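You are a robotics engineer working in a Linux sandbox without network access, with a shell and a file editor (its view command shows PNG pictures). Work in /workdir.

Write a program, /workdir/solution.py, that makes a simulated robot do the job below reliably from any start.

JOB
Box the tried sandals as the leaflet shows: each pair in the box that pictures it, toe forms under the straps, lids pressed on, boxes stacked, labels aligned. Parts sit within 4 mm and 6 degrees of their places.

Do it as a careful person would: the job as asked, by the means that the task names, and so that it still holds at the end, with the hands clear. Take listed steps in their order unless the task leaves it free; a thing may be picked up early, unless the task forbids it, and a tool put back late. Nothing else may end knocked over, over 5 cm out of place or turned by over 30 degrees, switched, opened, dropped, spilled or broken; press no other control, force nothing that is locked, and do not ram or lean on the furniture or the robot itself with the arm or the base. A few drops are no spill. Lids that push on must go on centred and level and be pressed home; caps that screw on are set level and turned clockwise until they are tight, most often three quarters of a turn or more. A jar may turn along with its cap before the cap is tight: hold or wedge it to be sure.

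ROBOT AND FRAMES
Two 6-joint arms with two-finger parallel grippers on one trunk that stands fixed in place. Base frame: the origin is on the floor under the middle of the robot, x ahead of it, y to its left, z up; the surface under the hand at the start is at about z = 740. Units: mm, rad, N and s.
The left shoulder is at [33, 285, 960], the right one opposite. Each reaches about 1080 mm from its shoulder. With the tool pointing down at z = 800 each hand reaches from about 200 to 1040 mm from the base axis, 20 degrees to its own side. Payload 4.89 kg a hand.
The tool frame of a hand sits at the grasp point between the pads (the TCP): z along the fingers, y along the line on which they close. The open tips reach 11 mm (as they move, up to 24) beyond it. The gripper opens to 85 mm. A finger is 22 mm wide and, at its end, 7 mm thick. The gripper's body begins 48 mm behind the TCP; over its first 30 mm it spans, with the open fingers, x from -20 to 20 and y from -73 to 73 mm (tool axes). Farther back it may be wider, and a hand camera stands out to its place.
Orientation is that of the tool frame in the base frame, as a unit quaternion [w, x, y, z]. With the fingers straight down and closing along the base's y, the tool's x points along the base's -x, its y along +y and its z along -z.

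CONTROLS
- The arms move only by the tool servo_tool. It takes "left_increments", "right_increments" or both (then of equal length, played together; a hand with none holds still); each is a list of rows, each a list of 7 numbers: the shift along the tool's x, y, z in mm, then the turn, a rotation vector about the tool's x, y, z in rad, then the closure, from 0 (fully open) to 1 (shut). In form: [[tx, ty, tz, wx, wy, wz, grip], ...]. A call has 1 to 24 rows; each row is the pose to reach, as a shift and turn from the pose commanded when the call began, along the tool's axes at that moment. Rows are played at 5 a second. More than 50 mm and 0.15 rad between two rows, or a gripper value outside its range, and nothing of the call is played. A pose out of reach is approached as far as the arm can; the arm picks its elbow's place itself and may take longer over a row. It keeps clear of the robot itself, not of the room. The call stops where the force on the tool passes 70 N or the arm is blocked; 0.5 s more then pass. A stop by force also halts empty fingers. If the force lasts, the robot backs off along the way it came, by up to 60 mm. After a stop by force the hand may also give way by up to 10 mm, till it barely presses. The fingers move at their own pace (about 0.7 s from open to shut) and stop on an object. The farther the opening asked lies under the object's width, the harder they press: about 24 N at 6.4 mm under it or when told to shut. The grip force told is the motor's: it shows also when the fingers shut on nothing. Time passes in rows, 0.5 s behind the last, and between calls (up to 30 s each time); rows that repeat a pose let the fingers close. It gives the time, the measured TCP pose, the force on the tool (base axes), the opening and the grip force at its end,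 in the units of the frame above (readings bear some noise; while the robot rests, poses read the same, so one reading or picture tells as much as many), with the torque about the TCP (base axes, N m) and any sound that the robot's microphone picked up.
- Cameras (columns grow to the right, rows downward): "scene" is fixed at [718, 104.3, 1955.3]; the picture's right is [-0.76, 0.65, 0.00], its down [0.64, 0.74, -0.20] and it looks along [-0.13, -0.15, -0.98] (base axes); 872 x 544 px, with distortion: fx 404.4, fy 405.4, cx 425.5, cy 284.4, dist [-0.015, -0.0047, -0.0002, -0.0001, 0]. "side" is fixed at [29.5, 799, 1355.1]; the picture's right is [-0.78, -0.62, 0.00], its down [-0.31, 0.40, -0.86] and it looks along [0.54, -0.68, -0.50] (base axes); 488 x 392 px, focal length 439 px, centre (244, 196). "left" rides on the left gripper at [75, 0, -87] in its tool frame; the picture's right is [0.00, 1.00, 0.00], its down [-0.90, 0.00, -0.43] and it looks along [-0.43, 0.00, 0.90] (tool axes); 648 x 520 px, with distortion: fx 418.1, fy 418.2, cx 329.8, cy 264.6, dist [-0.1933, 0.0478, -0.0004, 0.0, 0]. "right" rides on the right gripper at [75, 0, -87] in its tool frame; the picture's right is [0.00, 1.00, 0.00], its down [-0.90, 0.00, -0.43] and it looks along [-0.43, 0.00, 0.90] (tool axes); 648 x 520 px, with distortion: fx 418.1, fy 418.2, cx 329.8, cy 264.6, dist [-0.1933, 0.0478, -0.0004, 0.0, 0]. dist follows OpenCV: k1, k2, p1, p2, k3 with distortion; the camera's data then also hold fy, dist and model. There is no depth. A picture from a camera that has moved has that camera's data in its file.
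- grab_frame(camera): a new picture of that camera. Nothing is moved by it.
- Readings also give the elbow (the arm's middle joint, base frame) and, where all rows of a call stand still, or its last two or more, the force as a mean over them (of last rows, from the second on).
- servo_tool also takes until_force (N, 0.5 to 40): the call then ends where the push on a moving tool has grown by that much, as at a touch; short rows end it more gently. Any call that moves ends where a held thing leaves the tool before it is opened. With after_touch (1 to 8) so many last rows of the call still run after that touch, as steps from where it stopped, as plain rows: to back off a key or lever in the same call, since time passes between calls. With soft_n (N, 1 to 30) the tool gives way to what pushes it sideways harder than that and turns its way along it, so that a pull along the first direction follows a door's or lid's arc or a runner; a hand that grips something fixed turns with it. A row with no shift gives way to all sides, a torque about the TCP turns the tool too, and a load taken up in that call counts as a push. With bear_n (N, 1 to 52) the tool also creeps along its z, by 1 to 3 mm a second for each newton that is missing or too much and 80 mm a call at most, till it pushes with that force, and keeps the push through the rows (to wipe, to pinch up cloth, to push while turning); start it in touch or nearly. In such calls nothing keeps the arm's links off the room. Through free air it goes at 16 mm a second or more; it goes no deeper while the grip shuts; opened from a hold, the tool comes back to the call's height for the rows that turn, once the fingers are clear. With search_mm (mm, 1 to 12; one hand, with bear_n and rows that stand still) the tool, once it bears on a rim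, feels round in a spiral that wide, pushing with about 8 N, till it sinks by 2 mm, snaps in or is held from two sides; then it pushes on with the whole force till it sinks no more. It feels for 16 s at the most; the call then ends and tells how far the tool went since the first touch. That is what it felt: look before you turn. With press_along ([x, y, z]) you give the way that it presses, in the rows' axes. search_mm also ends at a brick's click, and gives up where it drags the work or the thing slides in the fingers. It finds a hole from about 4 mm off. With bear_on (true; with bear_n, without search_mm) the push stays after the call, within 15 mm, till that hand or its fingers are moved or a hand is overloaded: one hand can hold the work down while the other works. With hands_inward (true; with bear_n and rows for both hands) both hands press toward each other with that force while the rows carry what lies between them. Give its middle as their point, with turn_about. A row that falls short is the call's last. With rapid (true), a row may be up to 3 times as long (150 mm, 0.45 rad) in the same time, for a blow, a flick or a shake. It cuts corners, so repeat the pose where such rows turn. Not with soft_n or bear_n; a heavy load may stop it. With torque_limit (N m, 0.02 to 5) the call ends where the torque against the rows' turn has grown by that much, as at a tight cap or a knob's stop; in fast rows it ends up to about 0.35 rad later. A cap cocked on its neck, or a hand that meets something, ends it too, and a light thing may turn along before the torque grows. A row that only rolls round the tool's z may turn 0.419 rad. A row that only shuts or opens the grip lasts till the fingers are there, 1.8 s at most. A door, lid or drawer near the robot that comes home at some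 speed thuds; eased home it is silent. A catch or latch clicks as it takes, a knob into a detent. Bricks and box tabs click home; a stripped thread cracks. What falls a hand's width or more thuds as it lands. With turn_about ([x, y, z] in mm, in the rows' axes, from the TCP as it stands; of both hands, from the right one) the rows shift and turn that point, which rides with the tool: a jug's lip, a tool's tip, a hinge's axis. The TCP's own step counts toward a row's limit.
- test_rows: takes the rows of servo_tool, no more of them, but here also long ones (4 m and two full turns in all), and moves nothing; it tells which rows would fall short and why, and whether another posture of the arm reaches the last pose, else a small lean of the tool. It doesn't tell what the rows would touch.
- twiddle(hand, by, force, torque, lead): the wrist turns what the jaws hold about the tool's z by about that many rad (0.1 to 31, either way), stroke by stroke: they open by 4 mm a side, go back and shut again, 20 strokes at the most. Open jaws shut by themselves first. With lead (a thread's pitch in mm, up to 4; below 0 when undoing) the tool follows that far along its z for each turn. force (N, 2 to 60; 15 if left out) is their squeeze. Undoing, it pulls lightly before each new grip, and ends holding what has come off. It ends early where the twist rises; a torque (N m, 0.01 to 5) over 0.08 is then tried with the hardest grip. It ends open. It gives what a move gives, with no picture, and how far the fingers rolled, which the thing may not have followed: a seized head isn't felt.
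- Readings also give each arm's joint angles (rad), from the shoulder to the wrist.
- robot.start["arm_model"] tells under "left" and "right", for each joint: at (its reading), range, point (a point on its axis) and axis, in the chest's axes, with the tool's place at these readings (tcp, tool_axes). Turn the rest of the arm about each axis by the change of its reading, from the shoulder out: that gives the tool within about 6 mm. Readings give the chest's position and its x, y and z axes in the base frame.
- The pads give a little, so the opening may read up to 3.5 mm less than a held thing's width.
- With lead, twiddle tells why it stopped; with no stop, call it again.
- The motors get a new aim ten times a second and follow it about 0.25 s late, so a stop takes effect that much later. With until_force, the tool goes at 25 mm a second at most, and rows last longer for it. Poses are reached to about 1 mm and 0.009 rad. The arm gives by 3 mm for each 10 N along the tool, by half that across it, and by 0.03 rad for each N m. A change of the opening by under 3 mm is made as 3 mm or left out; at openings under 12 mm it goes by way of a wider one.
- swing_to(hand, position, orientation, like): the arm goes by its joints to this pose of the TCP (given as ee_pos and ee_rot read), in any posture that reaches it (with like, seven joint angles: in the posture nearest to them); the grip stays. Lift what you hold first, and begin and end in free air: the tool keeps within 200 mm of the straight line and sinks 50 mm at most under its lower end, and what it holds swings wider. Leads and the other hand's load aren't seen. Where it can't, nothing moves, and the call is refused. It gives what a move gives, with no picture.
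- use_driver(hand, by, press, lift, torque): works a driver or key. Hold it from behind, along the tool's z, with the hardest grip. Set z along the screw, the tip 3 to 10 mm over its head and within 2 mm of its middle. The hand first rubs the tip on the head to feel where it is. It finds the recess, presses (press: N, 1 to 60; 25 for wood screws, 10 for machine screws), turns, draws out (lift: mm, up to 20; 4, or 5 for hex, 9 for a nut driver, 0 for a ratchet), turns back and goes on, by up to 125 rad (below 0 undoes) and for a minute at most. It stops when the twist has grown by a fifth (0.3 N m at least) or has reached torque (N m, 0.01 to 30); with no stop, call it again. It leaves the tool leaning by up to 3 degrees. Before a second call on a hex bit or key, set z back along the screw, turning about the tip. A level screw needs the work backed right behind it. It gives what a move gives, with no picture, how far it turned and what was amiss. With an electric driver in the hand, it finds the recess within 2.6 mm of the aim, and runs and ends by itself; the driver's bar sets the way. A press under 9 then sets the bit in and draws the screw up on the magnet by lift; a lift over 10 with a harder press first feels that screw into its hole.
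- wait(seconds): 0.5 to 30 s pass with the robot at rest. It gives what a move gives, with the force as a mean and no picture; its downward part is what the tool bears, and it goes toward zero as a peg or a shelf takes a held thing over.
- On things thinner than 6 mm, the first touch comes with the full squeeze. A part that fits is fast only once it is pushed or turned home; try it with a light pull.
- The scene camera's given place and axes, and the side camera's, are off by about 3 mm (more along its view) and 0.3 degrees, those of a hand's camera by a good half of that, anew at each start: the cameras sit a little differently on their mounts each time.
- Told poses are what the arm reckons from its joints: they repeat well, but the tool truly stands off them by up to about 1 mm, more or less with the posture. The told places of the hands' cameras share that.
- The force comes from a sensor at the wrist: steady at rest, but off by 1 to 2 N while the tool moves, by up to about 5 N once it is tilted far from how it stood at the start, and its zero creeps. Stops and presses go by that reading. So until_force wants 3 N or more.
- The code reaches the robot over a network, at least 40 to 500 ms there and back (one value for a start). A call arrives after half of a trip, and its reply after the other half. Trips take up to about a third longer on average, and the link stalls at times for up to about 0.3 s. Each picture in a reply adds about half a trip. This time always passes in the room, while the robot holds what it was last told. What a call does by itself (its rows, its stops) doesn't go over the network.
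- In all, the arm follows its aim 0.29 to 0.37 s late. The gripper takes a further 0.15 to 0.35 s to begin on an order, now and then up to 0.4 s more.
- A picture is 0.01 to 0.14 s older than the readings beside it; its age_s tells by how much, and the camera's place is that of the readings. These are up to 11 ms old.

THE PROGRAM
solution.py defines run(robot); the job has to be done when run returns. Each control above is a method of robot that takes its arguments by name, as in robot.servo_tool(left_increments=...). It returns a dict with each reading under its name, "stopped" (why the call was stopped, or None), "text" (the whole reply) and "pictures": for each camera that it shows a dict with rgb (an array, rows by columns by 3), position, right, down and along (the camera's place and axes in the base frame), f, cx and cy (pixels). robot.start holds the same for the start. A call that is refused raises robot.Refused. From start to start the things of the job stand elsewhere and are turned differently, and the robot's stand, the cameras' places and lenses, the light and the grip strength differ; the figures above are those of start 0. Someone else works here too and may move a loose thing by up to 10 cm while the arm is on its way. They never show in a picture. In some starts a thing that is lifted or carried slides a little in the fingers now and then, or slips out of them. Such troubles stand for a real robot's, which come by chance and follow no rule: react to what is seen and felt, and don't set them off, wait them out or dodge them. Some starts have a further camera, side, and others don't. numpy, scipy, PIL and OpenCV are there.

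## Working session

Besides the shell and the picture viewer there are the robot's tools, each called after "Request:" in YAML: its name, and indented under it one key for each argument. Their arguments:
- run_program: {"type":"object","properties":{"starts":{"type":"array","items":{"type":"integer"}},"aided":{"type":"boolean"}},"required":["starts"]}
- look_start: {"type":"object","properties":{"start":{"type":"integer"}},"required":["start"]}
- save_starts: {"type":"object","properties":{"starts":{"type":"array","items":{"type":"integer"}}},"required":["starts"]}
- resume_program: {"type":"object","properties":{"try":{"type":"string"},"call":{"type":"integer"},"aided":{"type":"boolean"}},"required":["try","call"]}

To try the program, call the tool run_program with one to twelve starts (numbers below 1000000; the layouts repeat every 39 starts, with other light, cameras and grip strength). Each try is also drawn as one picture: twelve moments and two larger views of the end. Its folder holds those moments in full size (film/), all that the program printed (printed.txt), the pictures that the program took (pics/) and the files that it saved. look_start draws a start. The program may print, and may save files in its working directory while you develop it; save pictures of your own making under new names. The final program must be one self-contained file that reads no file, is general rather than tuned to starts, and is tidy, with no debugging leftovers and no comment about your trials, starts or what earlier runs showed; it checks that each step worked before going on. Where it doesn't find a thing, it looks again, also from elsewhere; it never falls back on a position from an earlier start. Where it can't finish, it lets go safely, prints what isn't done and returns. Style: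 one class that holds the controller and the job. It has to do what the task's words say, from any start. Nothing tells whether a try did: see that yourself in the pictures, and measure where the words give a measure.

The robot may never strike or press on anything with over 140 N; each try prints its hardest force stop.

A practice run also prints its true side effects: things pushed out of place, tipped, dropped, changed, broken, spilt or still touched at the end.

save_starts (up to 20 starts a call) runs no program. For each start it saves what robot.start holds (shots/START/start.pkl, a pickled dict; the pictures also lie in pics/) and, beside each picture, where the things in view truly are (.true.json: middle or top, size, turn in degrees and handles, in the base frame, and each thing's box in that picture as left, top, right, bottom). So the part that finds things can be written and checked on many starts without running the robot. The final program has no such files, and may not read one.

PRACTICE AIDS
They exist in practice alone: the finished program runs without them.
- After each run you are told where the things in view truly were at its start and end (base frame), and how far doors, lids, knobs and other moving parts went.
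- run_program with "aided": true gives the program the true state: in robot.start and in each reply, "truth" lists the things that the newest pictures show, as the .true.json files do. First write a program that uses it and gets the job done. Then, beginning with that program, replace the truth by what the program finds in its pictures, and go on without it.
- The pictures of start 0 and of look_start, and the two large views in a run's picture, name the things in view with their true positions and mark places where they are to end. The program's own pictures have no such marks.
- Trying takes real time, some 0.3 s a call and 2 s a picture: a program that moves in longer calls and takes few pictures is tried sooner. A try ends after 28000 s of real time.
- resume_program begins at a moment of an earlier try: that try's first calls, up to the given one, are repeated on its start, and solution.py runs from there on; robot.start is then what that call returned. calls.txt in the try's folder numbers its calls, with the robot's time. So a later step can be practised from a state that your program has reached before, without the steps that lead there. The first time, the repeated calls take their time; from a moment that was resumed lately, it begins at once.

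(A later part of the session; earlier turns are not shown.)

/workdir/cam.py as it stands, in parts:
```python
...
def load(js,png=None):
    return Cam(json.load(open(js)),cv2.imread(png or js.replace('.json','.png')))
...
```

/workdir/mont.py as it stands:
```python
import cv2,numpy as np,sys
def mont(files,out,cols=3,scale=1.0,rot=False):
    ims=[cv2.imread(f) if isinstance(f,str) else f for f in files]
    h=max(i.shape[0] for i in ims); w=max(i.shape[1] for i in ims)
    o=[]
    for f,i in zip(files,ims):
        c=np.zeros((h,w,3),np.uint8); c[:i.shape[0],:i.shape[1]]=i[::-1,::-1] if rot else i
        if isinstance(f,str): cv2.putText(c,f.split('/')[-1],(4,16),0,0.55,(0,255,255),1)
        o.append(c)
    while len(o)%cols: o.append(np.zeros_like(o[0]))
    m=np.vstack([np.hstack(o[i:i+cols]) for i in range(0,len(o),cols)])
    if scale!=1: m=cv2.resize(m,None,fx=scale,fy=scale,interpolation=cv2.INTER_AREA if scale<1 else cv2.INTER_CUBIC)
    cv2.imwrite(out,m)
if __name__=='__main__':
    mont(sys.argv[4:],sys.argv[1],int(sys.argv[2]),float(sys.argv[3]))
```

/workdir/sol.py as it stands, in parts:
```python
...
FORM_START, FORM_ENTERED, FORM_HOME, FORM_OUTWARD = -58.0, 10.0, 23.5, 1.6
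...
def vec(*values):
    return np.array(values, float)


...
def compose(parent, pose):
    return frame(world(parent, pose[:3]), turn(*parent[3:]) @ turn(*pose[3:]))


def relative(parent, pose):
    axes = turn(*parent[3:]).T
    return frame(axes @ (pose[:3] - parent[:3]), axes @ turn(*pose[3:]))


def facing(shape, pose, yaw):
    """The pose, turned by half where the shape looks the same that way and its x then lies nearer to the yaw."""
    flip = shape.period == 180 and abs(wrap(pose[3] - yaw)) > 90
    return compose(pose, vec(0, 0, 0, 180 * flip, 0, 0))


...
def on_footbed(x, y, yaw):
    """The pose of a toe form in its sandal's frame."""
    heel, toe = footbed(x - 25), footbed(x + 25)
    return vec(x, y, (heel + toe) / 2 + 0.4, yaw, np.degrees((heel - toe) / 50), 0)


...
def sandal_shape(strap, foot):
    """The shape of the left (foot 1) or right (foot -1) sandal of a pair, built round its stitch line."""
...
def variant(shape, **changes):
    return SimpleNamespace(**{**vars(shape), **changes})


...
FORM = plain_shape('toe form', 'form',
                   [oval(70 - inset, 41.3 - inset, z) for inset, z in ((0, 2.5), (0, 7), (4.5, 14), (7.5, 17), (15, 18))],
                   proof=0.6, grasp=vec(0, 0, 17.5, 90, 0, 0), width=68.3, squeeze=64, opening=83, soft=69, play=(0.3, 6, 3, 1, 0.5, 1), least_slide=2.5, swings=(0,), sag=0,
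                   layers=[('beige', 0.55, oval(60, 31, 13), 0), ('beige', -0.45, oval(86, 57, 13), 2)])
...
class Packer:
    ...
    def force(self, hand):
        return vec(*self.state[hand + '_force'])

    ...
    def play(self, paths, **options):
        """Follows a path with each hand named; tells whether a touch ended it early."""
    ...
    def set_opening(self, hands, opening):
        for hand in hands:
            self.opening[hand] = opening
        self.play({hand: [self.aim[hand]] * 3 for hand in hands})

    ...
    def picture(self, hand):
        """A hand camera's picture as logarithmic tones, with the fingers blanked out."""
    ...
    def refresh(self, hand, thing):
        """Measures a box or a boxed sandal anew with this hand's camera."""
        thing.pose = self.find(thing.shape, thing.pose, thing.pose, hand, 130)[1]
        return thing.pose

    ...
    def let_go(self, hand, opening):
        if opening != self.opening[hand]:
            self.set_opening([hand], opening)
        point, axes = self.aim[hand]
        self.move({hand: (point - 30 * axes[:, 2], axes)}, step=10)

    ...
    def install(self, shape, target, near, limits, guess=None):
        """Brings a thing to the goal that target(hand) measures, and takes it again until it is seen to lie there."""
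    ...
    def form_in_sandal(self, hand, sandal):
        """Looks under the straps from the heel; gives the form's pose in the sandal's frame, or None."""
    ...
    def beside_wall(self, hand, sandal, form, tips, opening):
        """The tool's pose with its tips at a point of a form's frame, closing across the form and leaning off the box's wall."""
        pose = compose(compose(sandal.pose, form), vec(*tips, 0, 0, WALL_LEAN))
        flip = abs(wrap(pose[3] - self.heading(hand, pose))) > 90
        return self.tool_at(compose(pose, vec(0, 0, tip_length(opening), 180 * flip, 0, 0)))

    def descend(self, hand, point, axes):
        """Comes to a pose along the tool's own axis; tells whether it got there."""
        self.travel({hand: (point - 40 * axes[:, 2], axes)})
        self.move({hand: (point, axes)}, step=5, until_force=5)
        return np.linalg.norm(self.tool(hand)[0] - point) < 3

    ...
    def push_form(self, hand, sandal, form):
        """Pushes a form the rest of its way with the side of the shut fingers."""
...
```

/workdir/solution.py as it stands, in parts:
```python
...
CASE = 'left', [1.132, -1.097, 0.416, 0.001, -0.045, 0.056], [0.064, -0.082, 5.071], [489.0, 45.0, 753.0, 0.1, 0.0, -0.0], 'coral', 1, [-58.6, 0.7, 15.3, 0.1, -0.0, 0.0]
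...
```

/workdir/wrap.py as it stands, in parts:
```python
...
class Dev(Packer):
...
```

```bash
cd /workdir; sed -n 800,1100p sol.py; cat wrap.py; cat exp12.py; cat case.py; cat lg.sh; cat track.py
```

```text
            else:
                self.push_form(hand, sandal, form)
            form = self.form_in_sandal(hand, sandal)
            if form is not None and form[0] > sandal.form_place[0] - 2.5:
                self.settled.append((FORM, compose(sandal.pose, form)))
                if apart(form, sandal.form_place) > 4:
                    print(f'The toe form in the {sandal.shape.name} is over 4 mm off its place.')
                return
        raise RuntimeError('the toe form does not go under the straps')

    # Lids

    @staticmethod
    def lid_ends(lid, half, rise=0.0):
        """Tool poses at the ends of a lid whose x points to the left hand, cameras outward, leaning for reach."""
        return {hand: (world(lid, (SIDE[hand] * half, 0, 27)) + (0, 0, rise),
                       turn(*lid[3:]) @ turn(0, 0, -LEAN) @ turn(90 + 90 * SIDE[hand]) @ DOWN) for hand in HANDS}

    def between_hands(self):
        """The pose of a lid held between the hands."""
        (left, left_axes), (right, right_axes) = (self.tool(hand) for hand in HANDS)
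        along = unit(left - right)
        across = unit(np.cross(along, left_axes[:, 2] + right_axes[:, 2]))
        axes = np.column_stack([along, across, np.cross(along, across)]) @ turn(0, 0, LEAN)
        return frame((left + right) / 2 - 27 * axes[:, 2], axes)

    def holding_lid(self):
        return 322 < np.linalg.norm(self.tool('left')[0] - self.tool('right')[0]) < 334

    def carry(self, shift=(0, 0, 0), rotation=(0, 0, 0), count=22):
        """Moves the lid that both hands press between them; easing in and out keeps the pressure steady."""
        middle = (self.tool('left')[0] - self.tool('right')[0]) / 2
        shares = [*(1 - np.cos(np.linspace(0, np.pi, count + 1)[1:])) / 2, 1, 1]
        self.servo({hand: [self.row(hand, vec(*shift) * share, vec(*rotation) * share) for share in shares] for hand in HANDS},
                   hands_inward=True, bear_n=18, turn_about=[float(value) for value in self.aim['right'][1].T @ middle])
        if not self.holding_lid():
            raise RuntimeError('the lid is not between the hands')

    def carry_to(self, goal):
        start = self.between_hands()
        stages = int(np.ceil(max(np.linalg.norm(goal[:3] - start[:3]) / 130, abs(wrap(goal[3] - start[3])) / 15.5, 0.1)))
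        for left in range(stages, 0, -1):
            now = self.between_hands()
            rotation = Rotation.from_matrix(turn(*goal[3:]) @ turn(*now[3:]).T).as_rotvec()
            self.carry((goal[:3] - now[:3]) / left, rotation / left)

    def take_lid(self, lid):
        for hand in HANDS:
            self.opening[hand] = 68.0
        self.travel(self.lid_ends(lid, 173, 60))
        for hand in HANDS:
            seen, proof = self.fit(LID, lid, [self.picture(hand)], LEVEL)
            if lid[2] < BOARD + 10 and (proof < 0.3 or apart(seen, lid) > 6):
                raise RuntimeError('the lid has moved')
        if self.move(self.lid_ends(lid, 173), step=5, until_force=6):
            raise RuntimeError('something is in the way to the lid')
        self.carry(count=8)

    def drop_lid(self):
        self.lid_route, lid = [], self.between_hands()
        with suppress(RuntimeError):
            self.move(self.lid_ends(lid, 172), step=3)
        self.move(self.lid_ends(lid, 175), step=4)
        self.move(self.lid_ends(lid, 175, 45))
        return lid

    def return_lid(self):
        """Carries the lid back along its route, if the hands still have it, and lets go; tells where that was."""
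        with suppress(RuntimeError):
            while self.lid_route and self.holding_lid():
                self.carry_to(self.lid_route.pop())
        return self.drop_lid()

    @staticmethod
    def route(lid, box):
        """Poses of a lid from where it lies to above a box; it is turned where both arms reach."""
        hover = box[2] + BOX_HEIGHT + 20
        yaw = lid[3] + wrap(box[3] - lid[3] - 45, 180) + 45
        places = [(*lid[:2], lid[2] + 1, lid[3]), (*lid[:2], lid[2] + 45, lid[3]), (lid[0], lid[1] / 2, hover, lid[3]),
                  (box[0] - 30, box[1], hover, lid[3]), (box[0] - 30, box[1], hover, yaw), (*box[:2], hover - 8, yaw)]
        return [vec(*place, 0, 0) for place in places]

    def lid_miss(self, box):
        """The shift and the yaw that bring the held lid onto a box's rim; each camera compares the two at its own end."""
        held, misses = self.between_hands(), []
        for hand in HANDS:
            view, end = self.picture(hand), vec(150 * SIDE[hand], 0, 0)
            lid, lid_proof = self.fit(LID, held, [view], (0.5, 5, 2, 0.3, 0.3, 1.5))
            walls, walls_proof = self.fit(WALLS, facing(WALLS, box.pose, held[3]), [view], (3, 3, 0.5, 0.3, 0.1, 0.1))
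            if min(lid_proof, walls_proof) < 0.12:
                raise RuntimeError('the lid and the box are not seen where they should be')
            misses.append(world(walls, end + (0, 0, BOX_HEIGHT)) - world(lid, end))
        left, right = misses
        return vec(*(left + right) / 2, np.degrees((left - right) @ turn(held[3])[:, 1] / 300))

    def lower_lid(self, box):
        """Lines the held lid up with a box and lowers it; where it catches on the rim, it is tried again a little aside."""
        aside = np.zeros(2)
        for twist in (0, 0, 0.35, -0.35, 0, 0.6, -0.6, 0):
            for correction in range(5, -1, -1):
                x, y, z, yaw = self.lid_miss(box) + (*aside, 0, twist)
                if np.hypot(x, y) + 2.6 * abs(yaw) < 0.9 or not correction:
                    break
                self.carry((x, y, z + 10), (0, 0, np.radians(yaw)), 4)
            above, borne = self.between_hands(), sum(map(self.force, HANDS))
            self.carry((0, 0, z - 7), count=10)
            if (sum(map(self.force, HANDS)) - borne)[2] < 4.5:
                self.carry((0, 0, LID_SEAT - BOX_HEIGHT + 5), count=12)
                return
            lean = (turn(*self.between_hands()[3:]) - turn(*above[3:]))[:2, 2]
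            aside -= 0.8 * lean / max(np.linalg.norm(lean), 0.012)
            self.carry((0, 0, 7 - z), count=10)
        raise RuntimeError('the lid does not go over the rim')

    def fit_lid(self, box, route):
        self.lid_route = route[:1]
        self.take_lid(route[0] - (0, 0, 1, 0, 0, 0))
        for pose in route[1:]:
            self.carry_to(pose)
            self.lid_route.append(pose)
        self.lower_lid(box)
        self.drop_lid()

    def take_off(self, lid, route):
        """Returns a lid that lies askew on a box to the start of its route."""
        lid = facing(LID, lid, 135)
        self.take_lid(lid)
        self.lid_route = [*route[:-1], vec(*lid[:2], max(lid[2] + 15, route[-2][2]), lid[3], 0, 0)]
        self.return_lid()

    def lid_on(self, hand, box):
        """The pose of the lid that was set on a box, be it seated or caught on the rim; None if there is none."""
        seat = facing(LID, box.pose + (0, 0, LID_SEAT, 0, 0, 0), 180)
        view = self.look_at(hand, world(seat, (0, 0, LID_HEIGHT)), 275, box.pose[3] - 90 * SIDE[hand])
        if not np.nanmean(colour('navy', self.patch(view, seat, 130, 70, LID_HEIGHT))) > 0.92:
            return None
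        seated, seated_proof = self.fit(LID, seat, [view], (4, 4, 1.5, 2, 0.3, 0.3))
        perches = (26, 0, 0), (13, 5, 0), (13, -5, 0), (13, 0, 8), (13, 0, -8)
        caught, caught_proof = best_of(self.fit(LID, compose(seat, vec(0, 0, rise, 0, pitch, roll)), [view], (2, 2, 5, 2, 3, 3))
                                       for rise, pitch, roll in perches)
        lid = seated if seated_proof > 0.85 * caught_proof else caught
        return lid if lid[2] > seat[2] - 5 and caught_proof + seated_proof > 0.4 else None

    def press_lid(self, hand, lid, force):
        self.opening[hand] = 0
        top = world(lid, (0, 0, LID_HEIGHT + tip_length(0)))
        axes = turn(self.heading(hand, top)) @ DOWN
        self.travel({hand: (top + (0, 0, 12), axes)})
        self.move({hand: (top - (0, 0, 4), axes)}, step=3, until_force=4)
        self.servo({hand: [self.row(hand, np.zeros(3), np.zeros(3))] * 10}, bear_n=force)
        self.servo({hand: [self.row(hand, vec(0, 0, rise), np.zeros(3)) for rise in range(3, 40, 3)]})

    def close(self, box):
        """Sets a lid on a box and presses it until it is heard to snap and seen to sit."""
        hand, guess, route, presses = self.nearer_hand(box.pose), None, [], 0
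        for _ in range(12):
            try:
                lid = self.lid_on(hand, box) if route else None
                if lid is None:
                    lid = self.find(LID, guess, box.pose)[1]
                    if not route or lid[2] < box.pose[2] + 50:
                        route = self.route(facing(LID, lid, 90), self.steady(hand, box))
                        guess, presses, self.lid_fast = None, 0, False
                        self.fit_lid(box, route)
                        continue
                if abs(lid[2] - box.pose[2] - LID_SEAT) > 3.5 or tilt(lid) > 1.5:
                    self.take_off(lid, route)
                    guess = route[0] - (0, 0, 1, 0, 0, 0)
                elif presses > 2 or presses and self.lid_fast:
                    self.settled.append((LID, lid))
                    return
                else:
                    self.press_lid(hand, lid, 52 if presses else 20)
                    presses += 1
            except RuntimeError:
                last = self.recover()
                if last is not None:
                    guess = vec(*last[:2], box.pose[2] + BOX_HEIGHT if apart(last, box.pose) < 100 else BOARD, last[3], 0, 0)
        raise RuntimeError('the lid could not be put on')

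    # The stack

    def square_up(self, hand, box, place, tolerance):
        """Nudges the upper box, open or closed, with the side of the shut fingers until it stands over a place."""
        size = np.ptp(box.shape.fine[1], axis=0)
        stations = vec((0, 0, 0), (110, 0, 0), (-110, 0, 0))
        for _ in range(10):
            errors = (world(relative(box.pose, facing(BOX, place, box.pose[3])), stations) - stations)[(0, 1, 2), (0, 1, 1)]
            worst = np.argmax(np.abs(errors))
            if abs(errors[worst]) < tolerance:
                return
            axis = min(worst, 1)
            way = np.sign(errors[worst]) * turn(box.pose[3])[:, axis]
            touch = world(box.pose, stations[worst]) - way * (size[axis] / 2 + (13.3 if box.shape is BOX else 11))
            touch[2] = self.ceiling - 14 + tip_length(0)
            axes = turn(wrap(box.pose[3] + 90 * axis, 180)) @ DOWN
            self.opening[hand] = 0
            self.travel({hand: (touch - 10 * way + (0, 0, 30), axes)})
            self.move({hand: (touch - 10 * way, axes)}, step=5, until_force=5)
            distance = min(abs(errors[worst]), 35)
            self.move({hand: (touch + (distance + 0.3) * way, axes)}, step=2)
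            self.move({hand: (touch - 10 * way, axes)}, step=5)
            box.pose[:3] += way * distance * (0.5 if axis else 1)
            self.refresh(hand, box)
        raise RuntimeError('the boxes could not be squared up')

    def steady(self, hand, box):
        """Measures an open box anew; the upper one is squared up if it has shifted."""
        self.refresh(hand, box)
        if box is self.lagoon:
            self.square_up(hand, box, self.base[hand], 3.5)
        return box.pose

    def stack(self):
        lid = SimpleNamespace(shape=CLOSED, pose=self.coral.pose + (0, 0, LID_SEAT, 0, 0, 0))
        for hand in HANDS:
            x, y, _, yaw, _, _ = self.refresh(hand, lid)
            self.base[hand] = vec(x, y, BOARD + LID_SEAT + LID_HEIGHT, yaw, 0, 0)
        self.ceiling += LID_SEAT + LID_HEIGHT
        _, self.lagoon.pose = self.install(BOX, self.base.get, self.base['left'], (1.4, 1.4, 0.8), self.lagoon.pose)

    def finish_stack(self):
        hand = self.nearer_hand(self.coral.pose)
        top = SimpleNamespace(shape=CLOSED, pose=self.lagoon.pose + (0, 0, LID_SEAT, 0, 0, 0))
        self.refresh(hand, top)
        self.square_up(hand, top, self.base[hand], 1.8)

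    # The job

    def pack_pair(self, box, strap):
        box.sandals = []
        for foot in (1, -1):
            shape, place = sandal_shape(strap, foot), vec(0.5 * foot, 43 * foot, BOX_FLOOR, 90 - 90 * foot, 0, 0)
            _, pose = self.install(shape, lambda hand: compose(self.steady(hand, box), place), compose(box.pose, place), (1.8, 1.8, 2.2))
            own = vec(FORM_HOME, FORM_OUTWARD * foot, 0, 0, 0, 0)
            by_box = relative(pose, compose(compose(box.pose, place), own))
            box.sandals.append(SimpleNamespace(shape=variant(shape, proof=0.3), pose=pose, form_place=(own + by_box)[:2] / 2))

    def insert_forms(self, box):
        for sandal in box.sandals:
            self.insert_form(sandal)

    def work(self):
        steps = {
            'finding the boxes': self.find_boxes,
            'boxing the coral pair': lambda: self.pack_pair(self.coral, 'coral'),
            'its toe forms': lambda: self.insert_forms(self.coral),
            'the first lid': lambda: self.close(self.coral),
            'stacking the boxes': self.stack,
            'boxing the teal pair': lambda: self.pack_pair(self.lagoon, 'teal'),
            "the teal pair's toe forms": lambda: self.insert_forms(self.lagoon),
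            'the second lid': lambda: self.close(self.lagoon),
            'squaring up the stack': self.finish_stack,
        }
        try:
            for name, step in list(steps.items()):
                step()
                del steps[name]
        except (RuntimeError, LookupError) as problem:
            print(f"Stopped: {problem}. Not done: {', '.join(steps)}.")
        try:
            self.recover()
            self.park(*HANDS)
        except RuntimeError as problem:
            print(f'The hands may not be clear: {problem}.')


def run(robot):
    Packer(robot).work()


# ---- development wrapper ----
import re, pickle, time, traceback, functools
np.set_printoptions(precision=1, suppress=True, linewidth=220)
LOG = open('log.txt', 'w')
def log(*a, out=False):
    s = ' '.join(str(x) for x in a); LOG.write(s + '\n'); LOG.flush()
    if out: print(s)
HEIGHT = {'closed': 14, 'coral': 26, 'teal': 24.5, 'toe': 9, 'box': 48, 'lid': 14}
def versus(shape, pose, truth):
    key = shape.name.split()[0]
    want = {'closed': 'lid', 'coral': 'coral slide', 'teal': 'teal cross', 'toe': 'toe form', 'box': 'sandal box', 'lid': 'lid'}[key]
    c = world(pose, (0, 0, HEIGHT[key])); L = [t for t in truth or [] if want in t['name']]
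    if not L: return ''
    t = min(L, key=lambda t: np.linalg.norm(c - t['centre']))
    return f"ERR {c - t['centre']} {wrap(pose[3] - t['yaw'] - (90 if key in ('box', 'lid', 'closed') else 0), shape.period):.1f} ttilt {t['tilt']}"
class Dev(Packer):
    n = 0; calls = 0; depth = 0
    def __init__(s, robot):
        class R:
            start = robot.start; Refused = robot.Refused
            def __getattr__(_, k):
                def f(**kw):
                    r = getattr(robot, k)(**kw); s.calls += 1; s.reply = r
                    if k == 'servo_tool' and r['stopped']: log('   ' * s.depth, '!stop', s.calls, r['stopped'][:150], *[(h[0], r[h + '_ee_pos'], r[h + '_force'], r[h + '_width']) for h in HANDS if h + '_increments' in kw])
                    return r
                return f
        super().__init__(R())
    def picture(s, hand):
        v = super().picture(hand); s.n += 1; v.n = s.n; v.truth = s.reply.get('truth'); shot = s.reply['pictures'][hand]
        cv2.imwrite(f'v{s.n:03d}.png', shot['rgb'][:, :, ::-1])
        pickle.dump(dict(shot={k: x for k, x in shot.items() if k != 'rgb'}, hand=hand, truth=v.truth, mount=s.mount, white=s.white,
                         state={k: x for k, x in s.state.items() if k.endswith(('pos', 'rot', 'width'))}), open(f'v{s.n:03d}.pkl', 'wb'))
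        return v
    def fit(s, shape, guess, views, slack, *a, **k):
        p, q = super().fit(shape, guess, views, slack, *a, **k)
        log('   ' * s.depth, 'fit', shape.name, [v.n for v in views], 'g', guess, '->', p, f'q {q:.2f}', versus(shape, p, views[-1].truth))
        return p, q
    def servo(s, rows, **o):
        super().servo(rows, **o)
        if o.get('bear_n', 0) > 20 or re.search('click|thud|sound|heard', s.state['text']): log('TEXT', ' '.join(l for l in s.state['text'].splitlines() if not l.startswith(('left_', 'right_', 'chest'))))
        if o.get('bear_n'): log('   ' * s.depth, 'bear', s.between_hands() if len(rows) > 1 else '', *[(h[0], s.state[h + '_ee_pos'], s.state[h + '_force']) for h in rows])
    def play(s, paths, **o):
        r = super().play(paths, **o)
        for h, p in paths.items():
            if not r and np.linalg.norm(s.tool(h)[0] - p[-1][0]) > 2.5: log('   ' * s.depth, '!short', s.calls, h, p[-1][0], s.tool(h)[0], s.force(h))
        return r
def brief(x):
    return x.name if hasattr(x, 'name') else x.shape.name if hasattr(x, 'pose') else f'v{x.n}' if hasattr(x, 'tone') else '(' + ', '.join(map(brief, x)) + ')' if isinstance(x, tuple) else str(x)
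def traced(name):
    inner = getattr(Packer, name)
    def f(s, *a, **k):
        log('   ' * s.depth, f'> {name} c{s.calls} t{s.state["time"]:.0f}', brief(tuple(x for x in a if not callable(x))), *([s.state[a[0] + '_width'], s.state[a[0] + '_gripper_force'], s.force(a[0])] if name == 'let_go' else [])); s.depth += 1
        try: r = inner(s, *a, **k)
        except Exception as e:
            if not getattr(e, 'told', 0): log(f'   EXC in {name} c{s.calls} v{s.n}:', str(e)[:110], out=True); e.told = 1
            raise
        finally: s.depth -= 1
        if r is not None: log('   ' * s.depth, f'< {name}', brief(r))
        if name == 'pick': log('   ' * s.depth, '< pick w', s.state[a[0] + '_width'], s.force(a[0]), 'grasp', s.load.grasp)
        if name == 'calibrate': log('   ' * s.depth, '< mount', np.round(s.mount[a[0]], 2).tolist(), np.round(s.white[a[0]], 2).tolist())
        return r
    setattr(Dev, name, f)
for name in TRACED if 'TRACED' in globals() else 'survey read_label calibrate find install pick set_down load_offset recover form_in_sandal lead_form push_form let_go take_lid fit_lid lid_miss take_off drop_lid press_lid close lid_on return_lid square_up stack insert_form put_back'.split():
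    if hasattr(Packer, name): traced(name)
def run(robot):
    d = Dev(robot)
    try: d.work()
    except Exception: log(traceback.format_exc()); log(traceback.format_exc()[-90:], out=True)
    log(f'calls {d.calls} pictures {d.n} time {d.state["time"]:.0f} cpu {time.process_time():.0f}', out=True)

def truths(d, h, S):
    T = d.picture(h).truth or []; out = ''
    for key in ('box', 'strap sandal', 'slide', 'toe'):
        L = [t for t in T if key in t['name'] and 'lid' not in t['name'] and np.linalg.norm(vec(*t['centre']) - S[:3]) < 75]
        if L: t = min(L, key=lambda t: np.linalg.norm(vec(*t['centre']) - S[:3])); out += f" {key[:3]}{[int(x) for x in t['centre']]}{t['yaw']:.0f}/{t['tilt']}"
    return out
def touch(d, h, point, axes):
    d.opening[h] = 0; d.descend(h, point + (0, 0, 5), axes); f0 = d.force(h)[2]
    for k in np.arange(4, -8, -1.3):
        d.move({h: (point + (0, 0, k), axes)})
        if d.force(h)[2] - f0 > 1.5: break
    r = d.tool(h)[0][2] - point[2], d.force(h)[2] - f0; d.let_go(h, 0); return np.round(r, 1)
def run(robot):
    global WALL_LEAN
    d = Dev(robot)
    h, m, w, pose, strap, foot, f = CASE
    d.mount[h] = vec(*m); d.white[h] = vec(*w); d.ceiling = pose[2] + 94
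    s = SimpleNamespace(shape=variant(sandal_shape(strap, foot), proof=0.3), pose=vec(*pose), form_place=vec(23.5, 1.6 * foot)); f = vec(*f)
    F = on_footbed(*f[[0, 1, 3]]); up = turn(s.pose[3] + 90) @ DOWN
    print('top', touch(d, h, world(compose(s.pose, F), (0, 0, 18 + tip_length(0))), up))
    WALL_LEAN = 17
    print('top rolled', touch(d, h, *d.beside_wall(h, s, F, (0, 2, 18 + 7 * 0.292), 0)))
    print('bed rolled', touch(d, h, *d.beside_wall(h, s, vec(-12, 0, footbed(-12), 0, 0, 0), (0, 0, 7 * 0.292), 0)))
    print(truths(d, h, s.pose))
    for WALL_LEAN, at, z in TESTS:
        tool = lambda x, y, yaw, rise=0: d.beside_wall(h, s, on_footbed(x, y, yaw), (at, -1.2, z + rise), 36)
        d.opening[h] = 44; g = tool(*f[[0, 1, 3]]); d.descend(h, *g); f0 = d.force(h); dz = d.tool(h)[0][2] - g[0][2]
        d.set_opening([h], 32); print(WALL_LEAN, at, z, f'dz {dz:.1f}', f0, 'w', d.state[h + '_width'], d.state[h + '_gripper_force'], d.force(h), truths(d, h, s.pose))
        if d.state[h + '_width'] > 34: d.play({h: [tool(*f[[0, 1, 3]], 2), tool(-58, Y, 0, 2), tool(-58, Y, 0, 1), tool(-58, Y, 0, 1)]}); print('   moved', d.force(h), truths(d, h, s.pose), end=' ')
        d.let_go(h, 42); f = d.form_in_sandal(h, s); print(f[[0, 1, 3]], 'sandal', s.pose[[0, 1, 3]])
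import re,sys,pickle,numpy as np
def arr(l): return [np.array(x.replace(',',' ').split(),float) for x in re.findall(r'\[([-0-9., e]*)\]',l)]
run,nth=sys.argv[1],int(sys.argv[2]); L=open(f'runs/{run}/log.txt').read().splitlines()
i=[k for k,l in enumerate(L) if '> insert_form' in l][nth]; j=next(k for k in range(i,len(L)) if '> lead_form' in L[k])
fit=[l for l in L[:j] if ' fit ' in l and 'sandal' in l][-1]; a=arr(fit); d=pickle.load(open(f'runs/{run}/v{int(a[0][0]):03d}.pkl','rb'))
w=L[j].split('(')[1].replace(',','').split(); h=w[0]
print(f"CASE = {h!r}, {d['mount'][h].round(3).tolist()}, {d['white'][h].round(3).tolist()}, {a[2].tolist()}, {w[1]!r}, {1 if w[2]=='left' else -1}, {arr(L[j])[0].tolist()}")
print('#',re.search(r' c(\d+)',L[j]).group(1))
#!/bin/bash
# lg.sh run [grep pattern]
sed 's/  */ /g; s/\[ /[/g; s/ \]/]/g; s/ g \[[^]]*\]//; s/\(\.[0-9]\)[0-9]\{4,\}/\1/g; s/ ttilt / t/; s/ sandal//g; s/toe form/form/g' runs/$1/log.txt | grep -E -- "${2:-.}" | cut -c1-${3:-190}
import pickle,glob,sys,numpy as np
# track.py run name-substring : prints when the truth of matching things changes
run,key=sys.argv[1:3]; seen=[]
for f in sorted(glob.glob(f'runs/{run}/v*.pkl')):
    d=pickle.load(open(f,'rb'))
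    for t in d['truth'] or []:
        if key in t['name']:
            k=(t['name'],tuple(t['centre']),round(t['yaw'])%360,t['tilt'])
            if k not in seen: seen.append(k); print(f[-7:-4],d['hand'][0],*k)
```

```bash
cd /workdir; ls runs | tail -20; cat runs/059_start5/printed.txt | head -40; cat tmp/case.txt; tail -3 solution.py
```

```text
048_start20
048_start27
048_start33
048_start9
049_start33
050_start33
051_start33
052_start33
053_start33
054_start33
055_start33
056_start14
056_start25
056_start33
056_start38
056_start5
056_start9
057_start5
058_start5
059_start5
top [-1.2  2.5]
top rolled [-2.   1.8]
bed rolled [-1.9  2.6]
 box[490, 3, 797]-90/0 toe[431, 46, 777]180/1
18 -27 6 dz 0.2 [0.9 0.1 0.8] w 37.5 13.6 [0.7 0.2 0.6]  box[490, 3, 797]-90/0 toe[432, 45, 777]-178/0
   moved [ 0.6 -0.1  1. ]  box[490, 3, 797]-90/0 toe[432, 44, 779]-178/1 [-57.6  -0.5   1.8] sandal [489.7  44.7  -0. ]
18 -27 5 dz 1.0 [0.9 0.2 1.3] w 37.5 11.6 [0.9 0.  3.2]  box[490, 3, 797]-90/0 toe[435, 44, 777]-172/0
   moved [0.  0.1 0.8]  box[490, 3, 797]-90/0 toe[434, 44, 778]-174/0 [-56.5  -1.8   5.9] sandal [490.6  45.1  -1.6]
18 -27 6.8 dz 0.2 [0.2 0.  1.2] w 37.5 12.7 [0.3 0.1 1.7]  box[490, 3, 797]-90/0 toe[435, 45, 777]-172/0
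   moved [ 0.4 -0.8  1.4]  box[490, 3, 797]-90/0 toe[432, 47, 778]-178/0 [-58.3   0.3   1.9] sandal [490.5  44.9  -1.6]
18 -27 4 dz 1.3 [ 0.4 -2.2  3.6] w 37.5 11.7 [ 0.  -1.4  4.2]  box[490, 3, 797]-90/0 toe[435, 46, 777]-176/2
   moved [0.9 0.1 0.6]  box[490, 3, 797]-90/0 toe[435, 46, 778]-178/2 [-57.   -4.1   4.9] sandal [491.6  45.6  -4.7]
CASE = 'left', [1.132, -1.097, 0.416, 0.001, -0.045, 0.056], [0.064, -0.082, 5.071], [489.0, 45.0, 753.0, 0.1, 0.0, -0.0], 'coral', 1, [-58.6, 0.7, 15.3, 0.1, -0.0, 0.0]
# 115
CASE = 'left', [1.132, -1.097, 0.416, 0.001, -0.045, 0.056], [0.064, -0.082, 5.071], [489.0, 45.0, 753.0, 0.1, 0.0, -0.0], 'coral', 1, [-58.6, 0.7, 15.3, 0.1, -0.0, 0.0]
# 115
Y=-1; TESTS = [(18, -27, 6), (18, -27, 5), (18, -27, 6.8), (18, -27, 4)]
```

```bash
cd /workdir; cat sol.py wrap.py exp12.py tmp/case.txt > solution.py; sed -i 's/d.set_opening(\[h\], 32)/d.set_opening([h], 33.5)/; s/_width.\] > 34: d.play/_width'"'"'] > 35: d.play/' solution.py; grep -n "33.5)\|> 35" solution.py | cut -c1-120; echo "Y=-6.5; TESTS = [(18, -27, 6.4), (18, -27, 4), (18, -27, 5), (18, -27, 7.6), (18, -27, 3), (18, -27, 8.4)]" >> solution.py
```

```text
1168:        d.set_opening([h], 33.5); print(WALL_LEAN, at, z, f'dz {dz:.1f}', f0, 'w', d.state[h + '_width'], d.state[h
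1169:        if d.state[h + '_width'] > 35: d.play({h: [tool(*f[[0, 1, 3]], 2), tool(-58, Y, 0, 2), tool(-58, Y, 0, 1), 
```

Request:
resume_program:
  try: "056_start5"
  call: 115
  aided: true

```text
start 5: the program crashed; ended at 349 s after 50 calls; force stops 0; side effects: toe form is still touched; picture: runs/060_start5/film.png
truly, at the start (base frame, mm): coral slide sandal middle [463.0, -489.0, 775.0], turned -3.0 degrees; toe form middle [650.0, 316.0, 758.0], turned 100.0 degrees; coral slide sandal middle [487.0, 171.0, 775.0], turned 177.0 degrees; toe form middle [630.0, -518.0, 758.0], turned -71.0 degrees; lagoon sandal box middle [490.0, -213.0, 797.0], turned -90.0 degrees; teal cross-strap sandal middle [463.0, 280.0, 774.0], turned -177.0 degrees; toe form middle [822.0, 350.0, 754.0], turned 180.0 degrees; teal cross-strap sandal middle [487.0, -380.0, 774.0], turned 3.0 degrees; toe form middle [865.0, -511.0, 756.0], turned 144.0 degrees; navy box lid middle [762.0, 67.0, 763.0], turned -180.0 degrees; navy box lid middle [762.0, -277.0, 763.0], turned -180.0 degrees; coral sandal box middle [490.0, 3.0, 797.0], turned -90.0 degrees; returns board middle [590.0, -105.0, 744.0], turned -90.0 degrees; number one cube middle [630.0, -634.0, 754.0], turned -88.0 degrees; number nine cube middle [692.0, -634.0, 754.0], turned -89.0 degrees; number nine cube middle [630.0, -696.0, 754.0], turned -94.0 degrees
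truly, at the end (base frame, mm): coral slide sandal middle [490.0, 46.0, 779.0], turned 0.0 degrees; toe form middle [436.0, 40.0, 777.0], turned 173.0 degrees; coral slide sandal middle [490.0, -40.0, 779.0], turned 179.0 degrees; toe form middle [630.0, -518.0, 758.0], turned -71.0 degrees; lagoon sandal box middle [490.0, -213.0, 797.0], turned -90.0 degrees; teal cross-strap sandal middle [463.0, 280.0, 774.0], turned -177.0 degrees; toe form middle [822.0, 350.0, 754.0], turned 180.0 degrees; teal cross-strap sandal middle [487.0, -380.0, 774.0], turned 3.0 degrees; toe form middle [865.0, -511.0, 756.0], turned 144.0 degrees; navy box lid middle [762.0, 67.0, 763.0], turned -180.0 degrees; navy box lid middle [762.0, -277.0, 763.0], turned -180.0 degrees; coral sandal box middle [490.0, 3.0, 797.0], turned -90.0 degrees; returns board middle [590.0, -105.0, 744.0], turned -90.0 degrees
top [-1.7  4.5]
top rolled [-2.5  5.2]
bed rolled [-2.   2.2]
 box[490, 3, 797]-90/0 toe[431, 46, 777]-180/1
18 -27 6.4 dz 0.2 [ 0.4 -0.6  1.5] w 34.4 2.8 [-1.3 -1.8  5.1]  box[490, 3, 797]-90/0 toe[434, 45, 777]179/1
[-56.2   0.7  -1.2] sandal [490.   44.8  -0. ]
18 -27 4 dz 2.1 [0.3 0.2 1.4] w 29.1 8.9 [ 1.3 -4.   8.8]  box[490, 3, 797]-90/0 toe[437, 45, 776]174/1
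[-53.8   0.   -4.8] sandal [490.   45.2  -0.2]
18 -27 5 dz 1.1 [ 0.2 -0.5  3. ] w 36.9 8.8 [ 0.4 -0.7  4. ]  box[490, 3, 797]-90/0 toe[438, 44, 776]173/1
Traceback (most recent call last):
  File "solution.py", line 1169, in run
    if d.state[h + '_width'] > 35: d.play({h: [tool(*f[[0, 1, 3]], 2), tool(-58, Y, 0, 2), tool(-58, Y, 0, 1), tool(-58, Y, 0, 1)]}); print('   moved', d.force(h), truths(d, h, s.pose), end=' ')
                                   ~~~~~~^^^^^^^^^^^^^^^^^^^^^^^^^^^^^^^^^^^^^^^^^^^^^^^^^^^^^^^^^^^^^^^^^^^^^^^^^^^^^^^^^^^^^^^^^^^
  File "solution.py", line 1113, in play
    r = super().play(paths, **o)
  File "solution.py", line 265, in play
    self.servo({hand: [self.row(hand, point - self.aim[hand][0],
    ~~~~~~~~~~^^^^^^^^^^^^^^^^^^^^^^^^^^^^^^^^^^^^^^^^^^^^^^^^^^
  File "solution.py", line 1109, in servo
    super().servo(rows, **o)
    ~~~~~~~~~~~~~^^^^^^^^^^^
  File "solution.py", line 257, in servo
    raise RuntimeError(self.state['stopped'])
RuntimeError: stopped in row 4 (left hand): the held thing left the tool; the commanded pose is now the measured one
```

```bash
cd /workdir; cat > exp13.py <<'EOF'

def truths(d, h, S):
    T = d.picture(h).truth or []; out = ''
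    for key in ('box', 'strap sandal', 'slide', 'toe'):
        L = [t for t in T if key in t['name'] and 'lid' not in t['name'] and np.linalg.norm(vec(*t['centre']) - S[:3]) < 75]
        if L: t = min(L, key=lambda t: np.linalg.norm(vec(*t['centre']) - S[:3])); out += f" {key[:3]}{[int(x) for x in t['centre']]}{t['yaw']:.0f}/{t['tilt']}"
    return out
def run(robot):
    global WALL_LEAN
    d = Dev(robot)
    h, m, w, pose, strap, foot, f = CASE
    d.mount[h] = vec(*m); d.white[h] = vec(*w); d.ceiling = pose[2] + 94
    s = SimpleNamespace(shape=variant(sandal_shape(strap, foot), proof=0.3), pose=vec(*pose), form_place=vec(23.5, 1.6 * foot)); f = vec(*f)
    start = on_footbed(FORM_START, Y, 0) * (1, 1, 1, 1, 0, 1)
    _, p = d.install(FORM, lambda hand: compose(d.refresh(hand, s), start), compose(s.pose, start), (7, 3, 5), compose(s.pose, f))
    f = facing(FORM, relative(s.pose, p), 0); print('installed', f, truths(d, h, s.pose))
    for k, (WALL_LEAN, at, z, rise) in enumerate(TESTS):
        tool = lambda x, y, yaw, rise=0: d.beside_wall(h, s, on_footbed(x, y, yaw), (at, -1.2, z + rise), 36)
        d.opening[h] = 47; g = tool(*f[[0, 1, 3]]); d.descend(h, *g); f0 = d.force(h); dz = d.tool(h)[0][2] - g[0][2]
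        d.set_opening([h], SQ); print(WALL_LEAN, at, z, f'dz {dz:.1f}', f0, 'w', d.state[h + '_width'], d.state[h + '_gripper_force'], d.force(h), truths(d, h, s.pose))
        last = k == len(TESTS) - 1
        with suppress(RuntimeError):
          if d.state[h + '_width'] > SQ + 1.5:
            y = s.form_place[1]; end = at + 37 if at < -30 else -17 - at
            d.play({h: [tool(*f[[0, 1, 3]], rise / 2), tool(*f[[0, 1, 3]], rise), tool(-56, (y + Y) / 2, 0, rise)] + [tool(x, y, 0, rise) for x in np.linspace(-52, end, 12)] + [tool(end, y, 0, rise)] * 2})
            print('   in', d.force(h), d.state[h + '_width'], truths(d, h, s.pose), end=' ')
            if not last: d.play({h: [tool(x, y, 0, rise) for x in np.linspace(end, -52, 8)] + [tool(-58, Y, 0, rise)] * 3 + [tool(-58, Y, 0, 0.3)] * 2})
        d.let_go(h, 43); f = d.form_in_sandal(h, s); print(f[[0, 1, 3]], 'sandal', s.pose[[0, 1, 3]], truths(d, h, s.pose))
    d.push_form(h, s, f); f = d.form_in_sandal(h, s); print('pushed', f[[0, 1, 3]], 'sandal', s.pose[[0, 1, 3]], truths(d, h, s.pose))
EOF
cat sol.py wrap.py exp13.py tmp/case.txt > solution.py; echo "Y=-9; SQ=34; TESTS = [(17, -27, 4, 4), (17, -27, 5.2, 3), (17, -27, 2.8, 5), (17, -22, 4, 4), (17, -27, 6.4, 2), (17, -27, 4, 4)]" >> solution.py
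```

```text
(no output)
```

Request:
resume_program:
  try: "056_start5"
  call: 115
  aided: true

```text
start 5: the program ran to its end; ended at 481 s after 108 calls; force stops 0; side effects: none; picture: runs/061_start5/film.png
truly, at the start (base frame, mm): coral slide sandal middle [463.0, -489.0, 775.0], turned -3.0 degrees; toe form middle [650.0, 316.0, 758.0], turned 100.0 degrees; coral slide sandal middle [487.0, 171.0, 775.0], turned 177.0 degrees; toe form middle [630.0, -518.0, 758.0], turned -71.0 degrees; lagoon sandal box middle [490.0, -213.0, 797.0], turned -90.0 degrees; teal cross-strap sandal middle [463.0, 280.0, 774.0], turned -177.0 degrees; toe form middle [822.0, 350.0, 754.0], turned 180.0 degrees; teal cross-strap sandal middle [487.0, -380.0, 774.0], turned 3.0 degrees; toe form middle [865.0, -511.0, 756.0], turned 144.0 degrees; navy box lid middle [762.0, 67.0, 763.0], turned -180.0 degrees; navy box lid middle [762.0, -277.0, 763.0], turned -180.0 degrees; coral sandal box middle [490.0, 3.0, 797.0], turned -90.0 degrees; returns board middle [590.0, -105.0, 744.0], turned -90.0 degrees; number one cube middle [630.0, -634.0, 754.0], turned -88.0 degrees; number nine cube middle [692.0, -634.0, 754.0], turned -89.0 degrees; number nine cube middle [630.0, -696.0, 754.0], turned -94.0 degrees
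truly, at the end (base frame, mm): coral slide sandal middle [489.0, 45.0, 779.0], turned 0.0 degrees; toe form middle [514.0, 47.0, 774.0], turned 5.0 degrees; coral slide sandal middle [489.0, -40.0, 779.0], turned 179.0 degrees; toe form middle [630.0, -518.0, 758.0], turned -71.0 degrees; lagoon sandal box middle [490.0, -213.0, 797.0], turned -90.0 degrees; teal cross-strap sandal middle [463.0, 280.0, 774.0], turned -177.0 degrees; toe form middle [822.0, 350.0, 754.0], turned 180.0 degrees; teal cross-strap sandal middle [487.0, -380.0, 774.0], turned 3.0 degrees; toe form middle [865.0, -511.0, 756.0], turned 144.0 degrees; navy box lid middle [762.0, 67.0, 763.0], turned -180.0 degrees; navy box lid middle [762.0, -277.0, 763.0], turned -180.0 degrees; coral sandal box middle [490.0, 3.0, 797.0], turned -90.0 degrees; returns board middle [590.0, -105.0, 744.0], turned -90.0 degrees
installed [-58.8 -10.7  15.3   0.2  -0.    0. ]  box[490, 3, 797]-90/0 toe[431, 35, 777]0/1
17 -27 4 dz -0.3 [ 0.9 -0.5  1. ] w 38.1 9.4 [0.5 0.5 3.7]  box[490, 3, 797]-90/0 toe[431, 33, 777]1/0
   in [0.3 0.1 1.2] 38.1  box[490, 3, 797]-90/0 toe[500, 46, 778]1/1 [-58.1 -10.1   0.9] sandal [489.5  44.8   0. ]  box[490, 3, 797]-90/0 toe[432, 34, 777]1/1
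17 -27 5.2 dz 0.0 [0.6 0.  2. ] w 37.5 7.7 [0.6 0.  1.1]  box[490, 3, 797]-90/0 toe[433, 34, 777]2/0
   in [ 0.3 -0.1  0.9] 37.5  box[490, 3, 797]-90/0 toe[501, 45, 777]1/1 [-57.6  -9.1   0.4] sandal [489.6  44.5   0.1]  box[490, 3, 797]-90/0 toe[433, 35, 777]1/1
17 -27 2.8 dz 0.1 [ 0.8 -0.1  1.8] w 38.4 12.6 [ 1.  -0.3  1.7]  box[490, 3, 797]-90/0 toe[433, 33, 777]2/0
   in [ 0.1 -0.4  1. ] 38.4  box[490, 3, 797]-90/0 toe[501, 45, 780]1/1 [-57.8 -10.3   0.8] sandal [489.7  44.8   0. ]  box[490, 3, 797]-90/0 toe[433, 34, 777]1/1
17 -22 4 dz -0.0 [0.7 0.2 1.6] w 38.8 10.8 [ 0.6 -0.6  1.3]  box[490, 3, 797]-90/0 toe[433, 33, 777]2/0
   in [ 0.4 -0.3  1. ] 38.8  box[490, 3, 797]-90/0 toe[495, 45, 779]2/1 [-57.9  -9.8   0.6] sandal [489.7  44.5   0. ]  box[490, 3, 797]-90/0 toe[432, 35, 777]1/1
17 -27 6.4 dz -0.2 [0.2 0.1 1.2] w 36.9 6.5 [0.2 0.  1.3]  box[490, 3, 797]-90/0 toe[433, 34, 777]2/0
   in [0.3 0.1 1.3] 36.9  box[490, 3, 797]-90/0 toe[500, 46, 777]2/1 [-57.5  -8.6   1.1] sandal [489.8  44.4   0. ]  box[490, 3, 797]-90/0 toe[433, 36, 777]2/1
17 -27 4 dz -0.4 [0.3 0.1 1.4] w 38.4 12.5 [0.2 0.2 1.3]  box[490, 3, 797]-90/0 toe[433, 34, 777]2/0
   in [ 0.2 -0.5  1.2] 38.4  box[490, 3, 797]-90/0 toe[500, 45, 780]2/1 [8.4 0.3 0.5] sandal [489.6  44.7   0.1]  box[490, 3, 797]-90/0 toe[500, 45, 775]2/1
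pushed [22.7  0.6  0.6] sandal [489.6  44.5   0.1]  box[490, 3, 797]-90/0 toe[514, 47, 774]5/1
```

```bash
cd /workdir; cat > forms.py <<'EOF'
# forms.py run... : true pose of each toe form in its sandal's frame, whenever it changes while on a boxed sandal
import pickle,glob,sys,numpy as np
def wrap(a,p=360): return (a+p/2)%p-p/2
for run in sys.argv[1:]:
    S={}; hist={}
    for f in sorted(glob.glob(f'runs/{run}/v*.pkl')):
        T=pickle.load(open(f,'rb'))['truth'] or []
        for t in T:
            if ('slide' in t['name'] or 'strap' in t['name']) and t['centre'][2]>777 and t['tilt']<3 and abs(wrap(t['yaw'],180))<10 and (t['centre'][2]<782 or 873<t['centre'][2]<879):
                S[t['name'][:4],round(wrap(t['yaw'])/180)%2]=t
        for t in T:
            if 'toe' not in t['name']: continue
            for k,s in S.items():
                a=np.radians(s['yaw']); d=np.array(t['centre'])-s['centre']; x=d[0]*np.cos(a)+d[1]*np.sin(a); y=-d[0]*np.sin(a)+d[1]*np.cos(a)
                if abs(x)<90 and abs(y)<30 and abs(d[2])<10:
                    r=f"({x:.0f},{y:.0f},{wrap(t['yaw']-s['yaw'],180):.0f}{'A' if abs(wrap(t['yaw']-s['yaw']))<90 else 'B'})"
                    h=hist.setdefault(k,[])
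                    if not h or h[-1]!=r: h.append(r)
    for k,h in hist.items(): print(run,k,' '.join(h[-7:]))
EOF
python forms.py 056_start{33,9,14,38,25,5} 053_start33 054_start33 055_start33
```

```text
056_start33 ('cora', 0) (-57,2,-1A) (-58,4,-1A) (11,2,-3A) (24,3,-2A) (24,2,-1A)
056_start33 ('cora', 1) (-56,-0,-4B) (-55,1,-6B) (-54,2,-8B) (-53,3,-10B) (-52,5,-12B) (-51,5,-12B) (-51,4,-12B)
056_start9 ('cora', 0) (13,1,-2A) (25,1,-3A) (25,2,-3A) (25,1,-3A) (25,2,-3A) (24,2,-3A) (24,1,-3A)
056_start9 ('cora', 1) (-57,-2,-1A) (11,-1,-2A) (24,0,-1A) (25,0,-1A) (24,0,-1A)
056_start9 ('teal', 0) (-54,-1,-1B) (-57,4,-2B) (-56,4,-3B) (-53,9,-5B) (-53,8,-5B) (-53,9,-5B) (-53,8,-5B)
056_start14 ('cora', 0) (-58,-1,0A) (-57,2,0A) (10,2,-1A) (25,2,0A) (26,2,0A)
056_start14 ('cora', 1) (-58,-3,-2A) (-58,-2,-1A) (11,-1,-1A) (25,0,0A) (24,0,0A) (25,0,0A) (25,1,0A)
056_start14 ('teal', 0) (25,1,0A) (25,1,1A) (25,1,0A) (25,2,0A) (24,1,0A) (25,2,0A) (25,1,1A)
056_start14 ('teal', 1) (-58,-4,0B) (-57,-1,0B) (-55,1,-4B) (-53,2,-9B) (-53,4,-11B) (-52,4,-12B) (-48,2,-14B)
056_start38 ('cora', 0) (-57,1,0A) (-57,3,0A) (11,2,0A) (26,3,1A) (26,3,2A) (25,3,2A)
056_start38 ('cora', 1) (-56,2,1A) (-57,2,1A) (13,0,0A) (24,0,1A) (23,0,1A)
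056_start38 ('teal', 0) (-57,4,-2B) (-57,5,-2B) (-56,5,-3B) (-55,6,-3B) (-55,6,-4B) (-55,7,-4B) (-54,6,-4B)
056_start25 ('cora', 0) (-57,1,0B) (-57,2,0B) (-56,3,-4B) (-55,5,-7B) (-55,6,-7B) (-54,5,-6B) (-54,6,-7B)
056_start5 ('cora', 0) (-57,3,-2B) (-56,4,-3B) (-56,5,-4B) (-55,5,-5B) (-52,4,-4B) (-52,5,-5B) (-52,6,-6B)
053_start33 ('cora', 0) (-58,2,-1A)
054_start33 ('cora', 0) (-58,2,0A) (7,1,-1A) (24,3,-1A)
055_start33 ('cora', 0) (-58,2,-1A) (11,2,-1A) (11,2,-2A) (24,3,-2A)
```

```bash
cd /workdir; cat rp.py; ./lg.sh 061_start5 "fit form" 150 | head -12; ls start0/pics; python - <<'EOF'
import json
T=json.load(open('start0/pics/000_scene.true.json'))
for t in (T if isinstance(T,list) else T.get('things',T)):
    if 'toe' in str(t): print(t)
EOF
```

```text
import pickle,cv2,numpy as np,importlib,sys
from sol import *
from mont import mont
np.set_printoptions(precision=1,suppress=True,linewidth=200)
src=open('wrap.py').read(); exec(src[src.index('HEIGHT = '):src.index('class Dev')])
class Off(Packer):
    def __init__(s,run): s.run=run if run.startswith('runs') else 'runs/'+run; s.robot=s; s.settled=[]
    def view(s,n):
        d=pickle.load(open(f'{s.run}/v{n:03d}.pkl','rb')); s.state=d['state']; s.mount=d['mount']; s.white=d['white']
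        s.shot=dict(d['shot'],rgb=cv2.imread(f'{s.run}/v{n:03d}.png')[:,:,::-1].copy()); v=s.picture(d['hand']); v.rgb=s.shot['rgb']; v.truth=d['truth']; v.n=n; return v
    def grab_frame(s,camera): return {'pictures':{camera:s.shot}}
    def draw(s,v,shape=None,pose=None,im=None,which='fine',reach=3,gain=1):
        if im is None:
            im=np.clip(v.rgb[:,:,::-1]*float(gain),0,255).astype(np.uint8); m=np.isnan(v.tone[...,0]); im[m]=im[m]//2+np.uint8([0,40,0])
            cv2.putText(im,str(v.n),(4,16),0,.6,(0,255,255),1)
        if shape is not None:
            cue,c=getattr(shape,which); px=s.project(v,world(pose,c)); 
            if cue in('outside','form','shaded'):
                o=cv2.convexHull(s.rays(v,world(pose,c)).astype(np.float32),returnPoints=False)[:,0]; c=c[o]
            c=np.vstack([np.linspace(a,b,30 if len(c)<12 else 2) for a,b in zip(c,np.roll(c,-1,0))]); px=s.project(v,world(pose,c))
            cv2.polylines(im,[np.clip(px*16,-1e5,1e5).astype(np.int32)],True,(255,255,0),1,cv2.LINE_AA,4)
            p,n,seen,_=s.trace(v,*getattr(shape,which),pose,reach); e=((s.project(v,world(pose,p))-seen)*n).sum(1)
            for q,x in zip(seen,e): cv2.circle(im,(int(q[0]*16),int(q[1]*16)),20,(0,255,0) if abs(x)<1.2 else (0,0,255),-1,cv2.LINE_AA,4)
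        return im
 fit form [1] -> [430.8 46. 770. -0.3 2.2 -1.5] q 0.98 ERR [-0.8 0.2 2.] -0.3 t1
 fit form [1] -> [430.9 45.7 768.3 0.3 -0. -0.] q 0.91 ERR [-1.1 -0.3 0.3] 0.3 t1
 fit form [1] -> [430.9 45.7 768.3 0.3 -0. -0.] q 0.91 ERR [-1.1 -0.3 0.3] 0.3 t1
 fit form [1, 3] -> [430.6 47.7 769.4 0.4 0.6 34.3] q 0.55 ERR [-1.3 -3.3 -0.2] 0.4 t1
 fit form [1, 3] -> [430.6 45.8 768.3 -0. 0. -0.] q 0.38 ERR [-1.4 -0.2 0.3] -0.0 t1
 fit form [1, 3] -> [430.7 45.8 768.3 0.1 0. -0.] q 0.39 ERR [-1.3 -0.2 0.3] 0.1 t1
 fit form [4] -> [430.7 39.3 770.2 0.1 0. -0.] q 0.07 ERR [-0.3 -6.7 2.2] 0.1 t2
 fit form [5] -> [430.7 35. 869.1 -179.5 -0.2 0.] q 0.87 ERR [-0.3 0. 0.1] 0.5 t2
 fit form [6] -> [431.3 34.5 778.8 -179.1 0.4 -0.3] q 0.83 ERR [-0.7 -0.5 1.8] 0.9 t2
 fit form [7] -> [430. 34.5 769.9 0.1 0.7 -1.1] q 0.73 ERR [-0.9 -0.3 1.9] 0.1 t1
 fit form [7] -> [429.9 34.4 768.3 0.3 0. -0.] q 0.71 ERR [-1.1 -0.6 0.3] 0.3 t1
 fit form [7] -> [429.9 34.4 768.3 0.3 0. -0.] q 0.71 ERR [-1.1 -0.6 0.3] 0.3 t1
000_left.json
000_left.png
000_right.json
000_right.png
000_scene.json
000_scene.png
000_side.json
000_side.pngTraceback (most recent call last):
  File "<stdin>", line 2, in <module>
FileNotFoundError: [Errno 2] No such file or directory: 'start0/pics/000_scene.true.json'
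```

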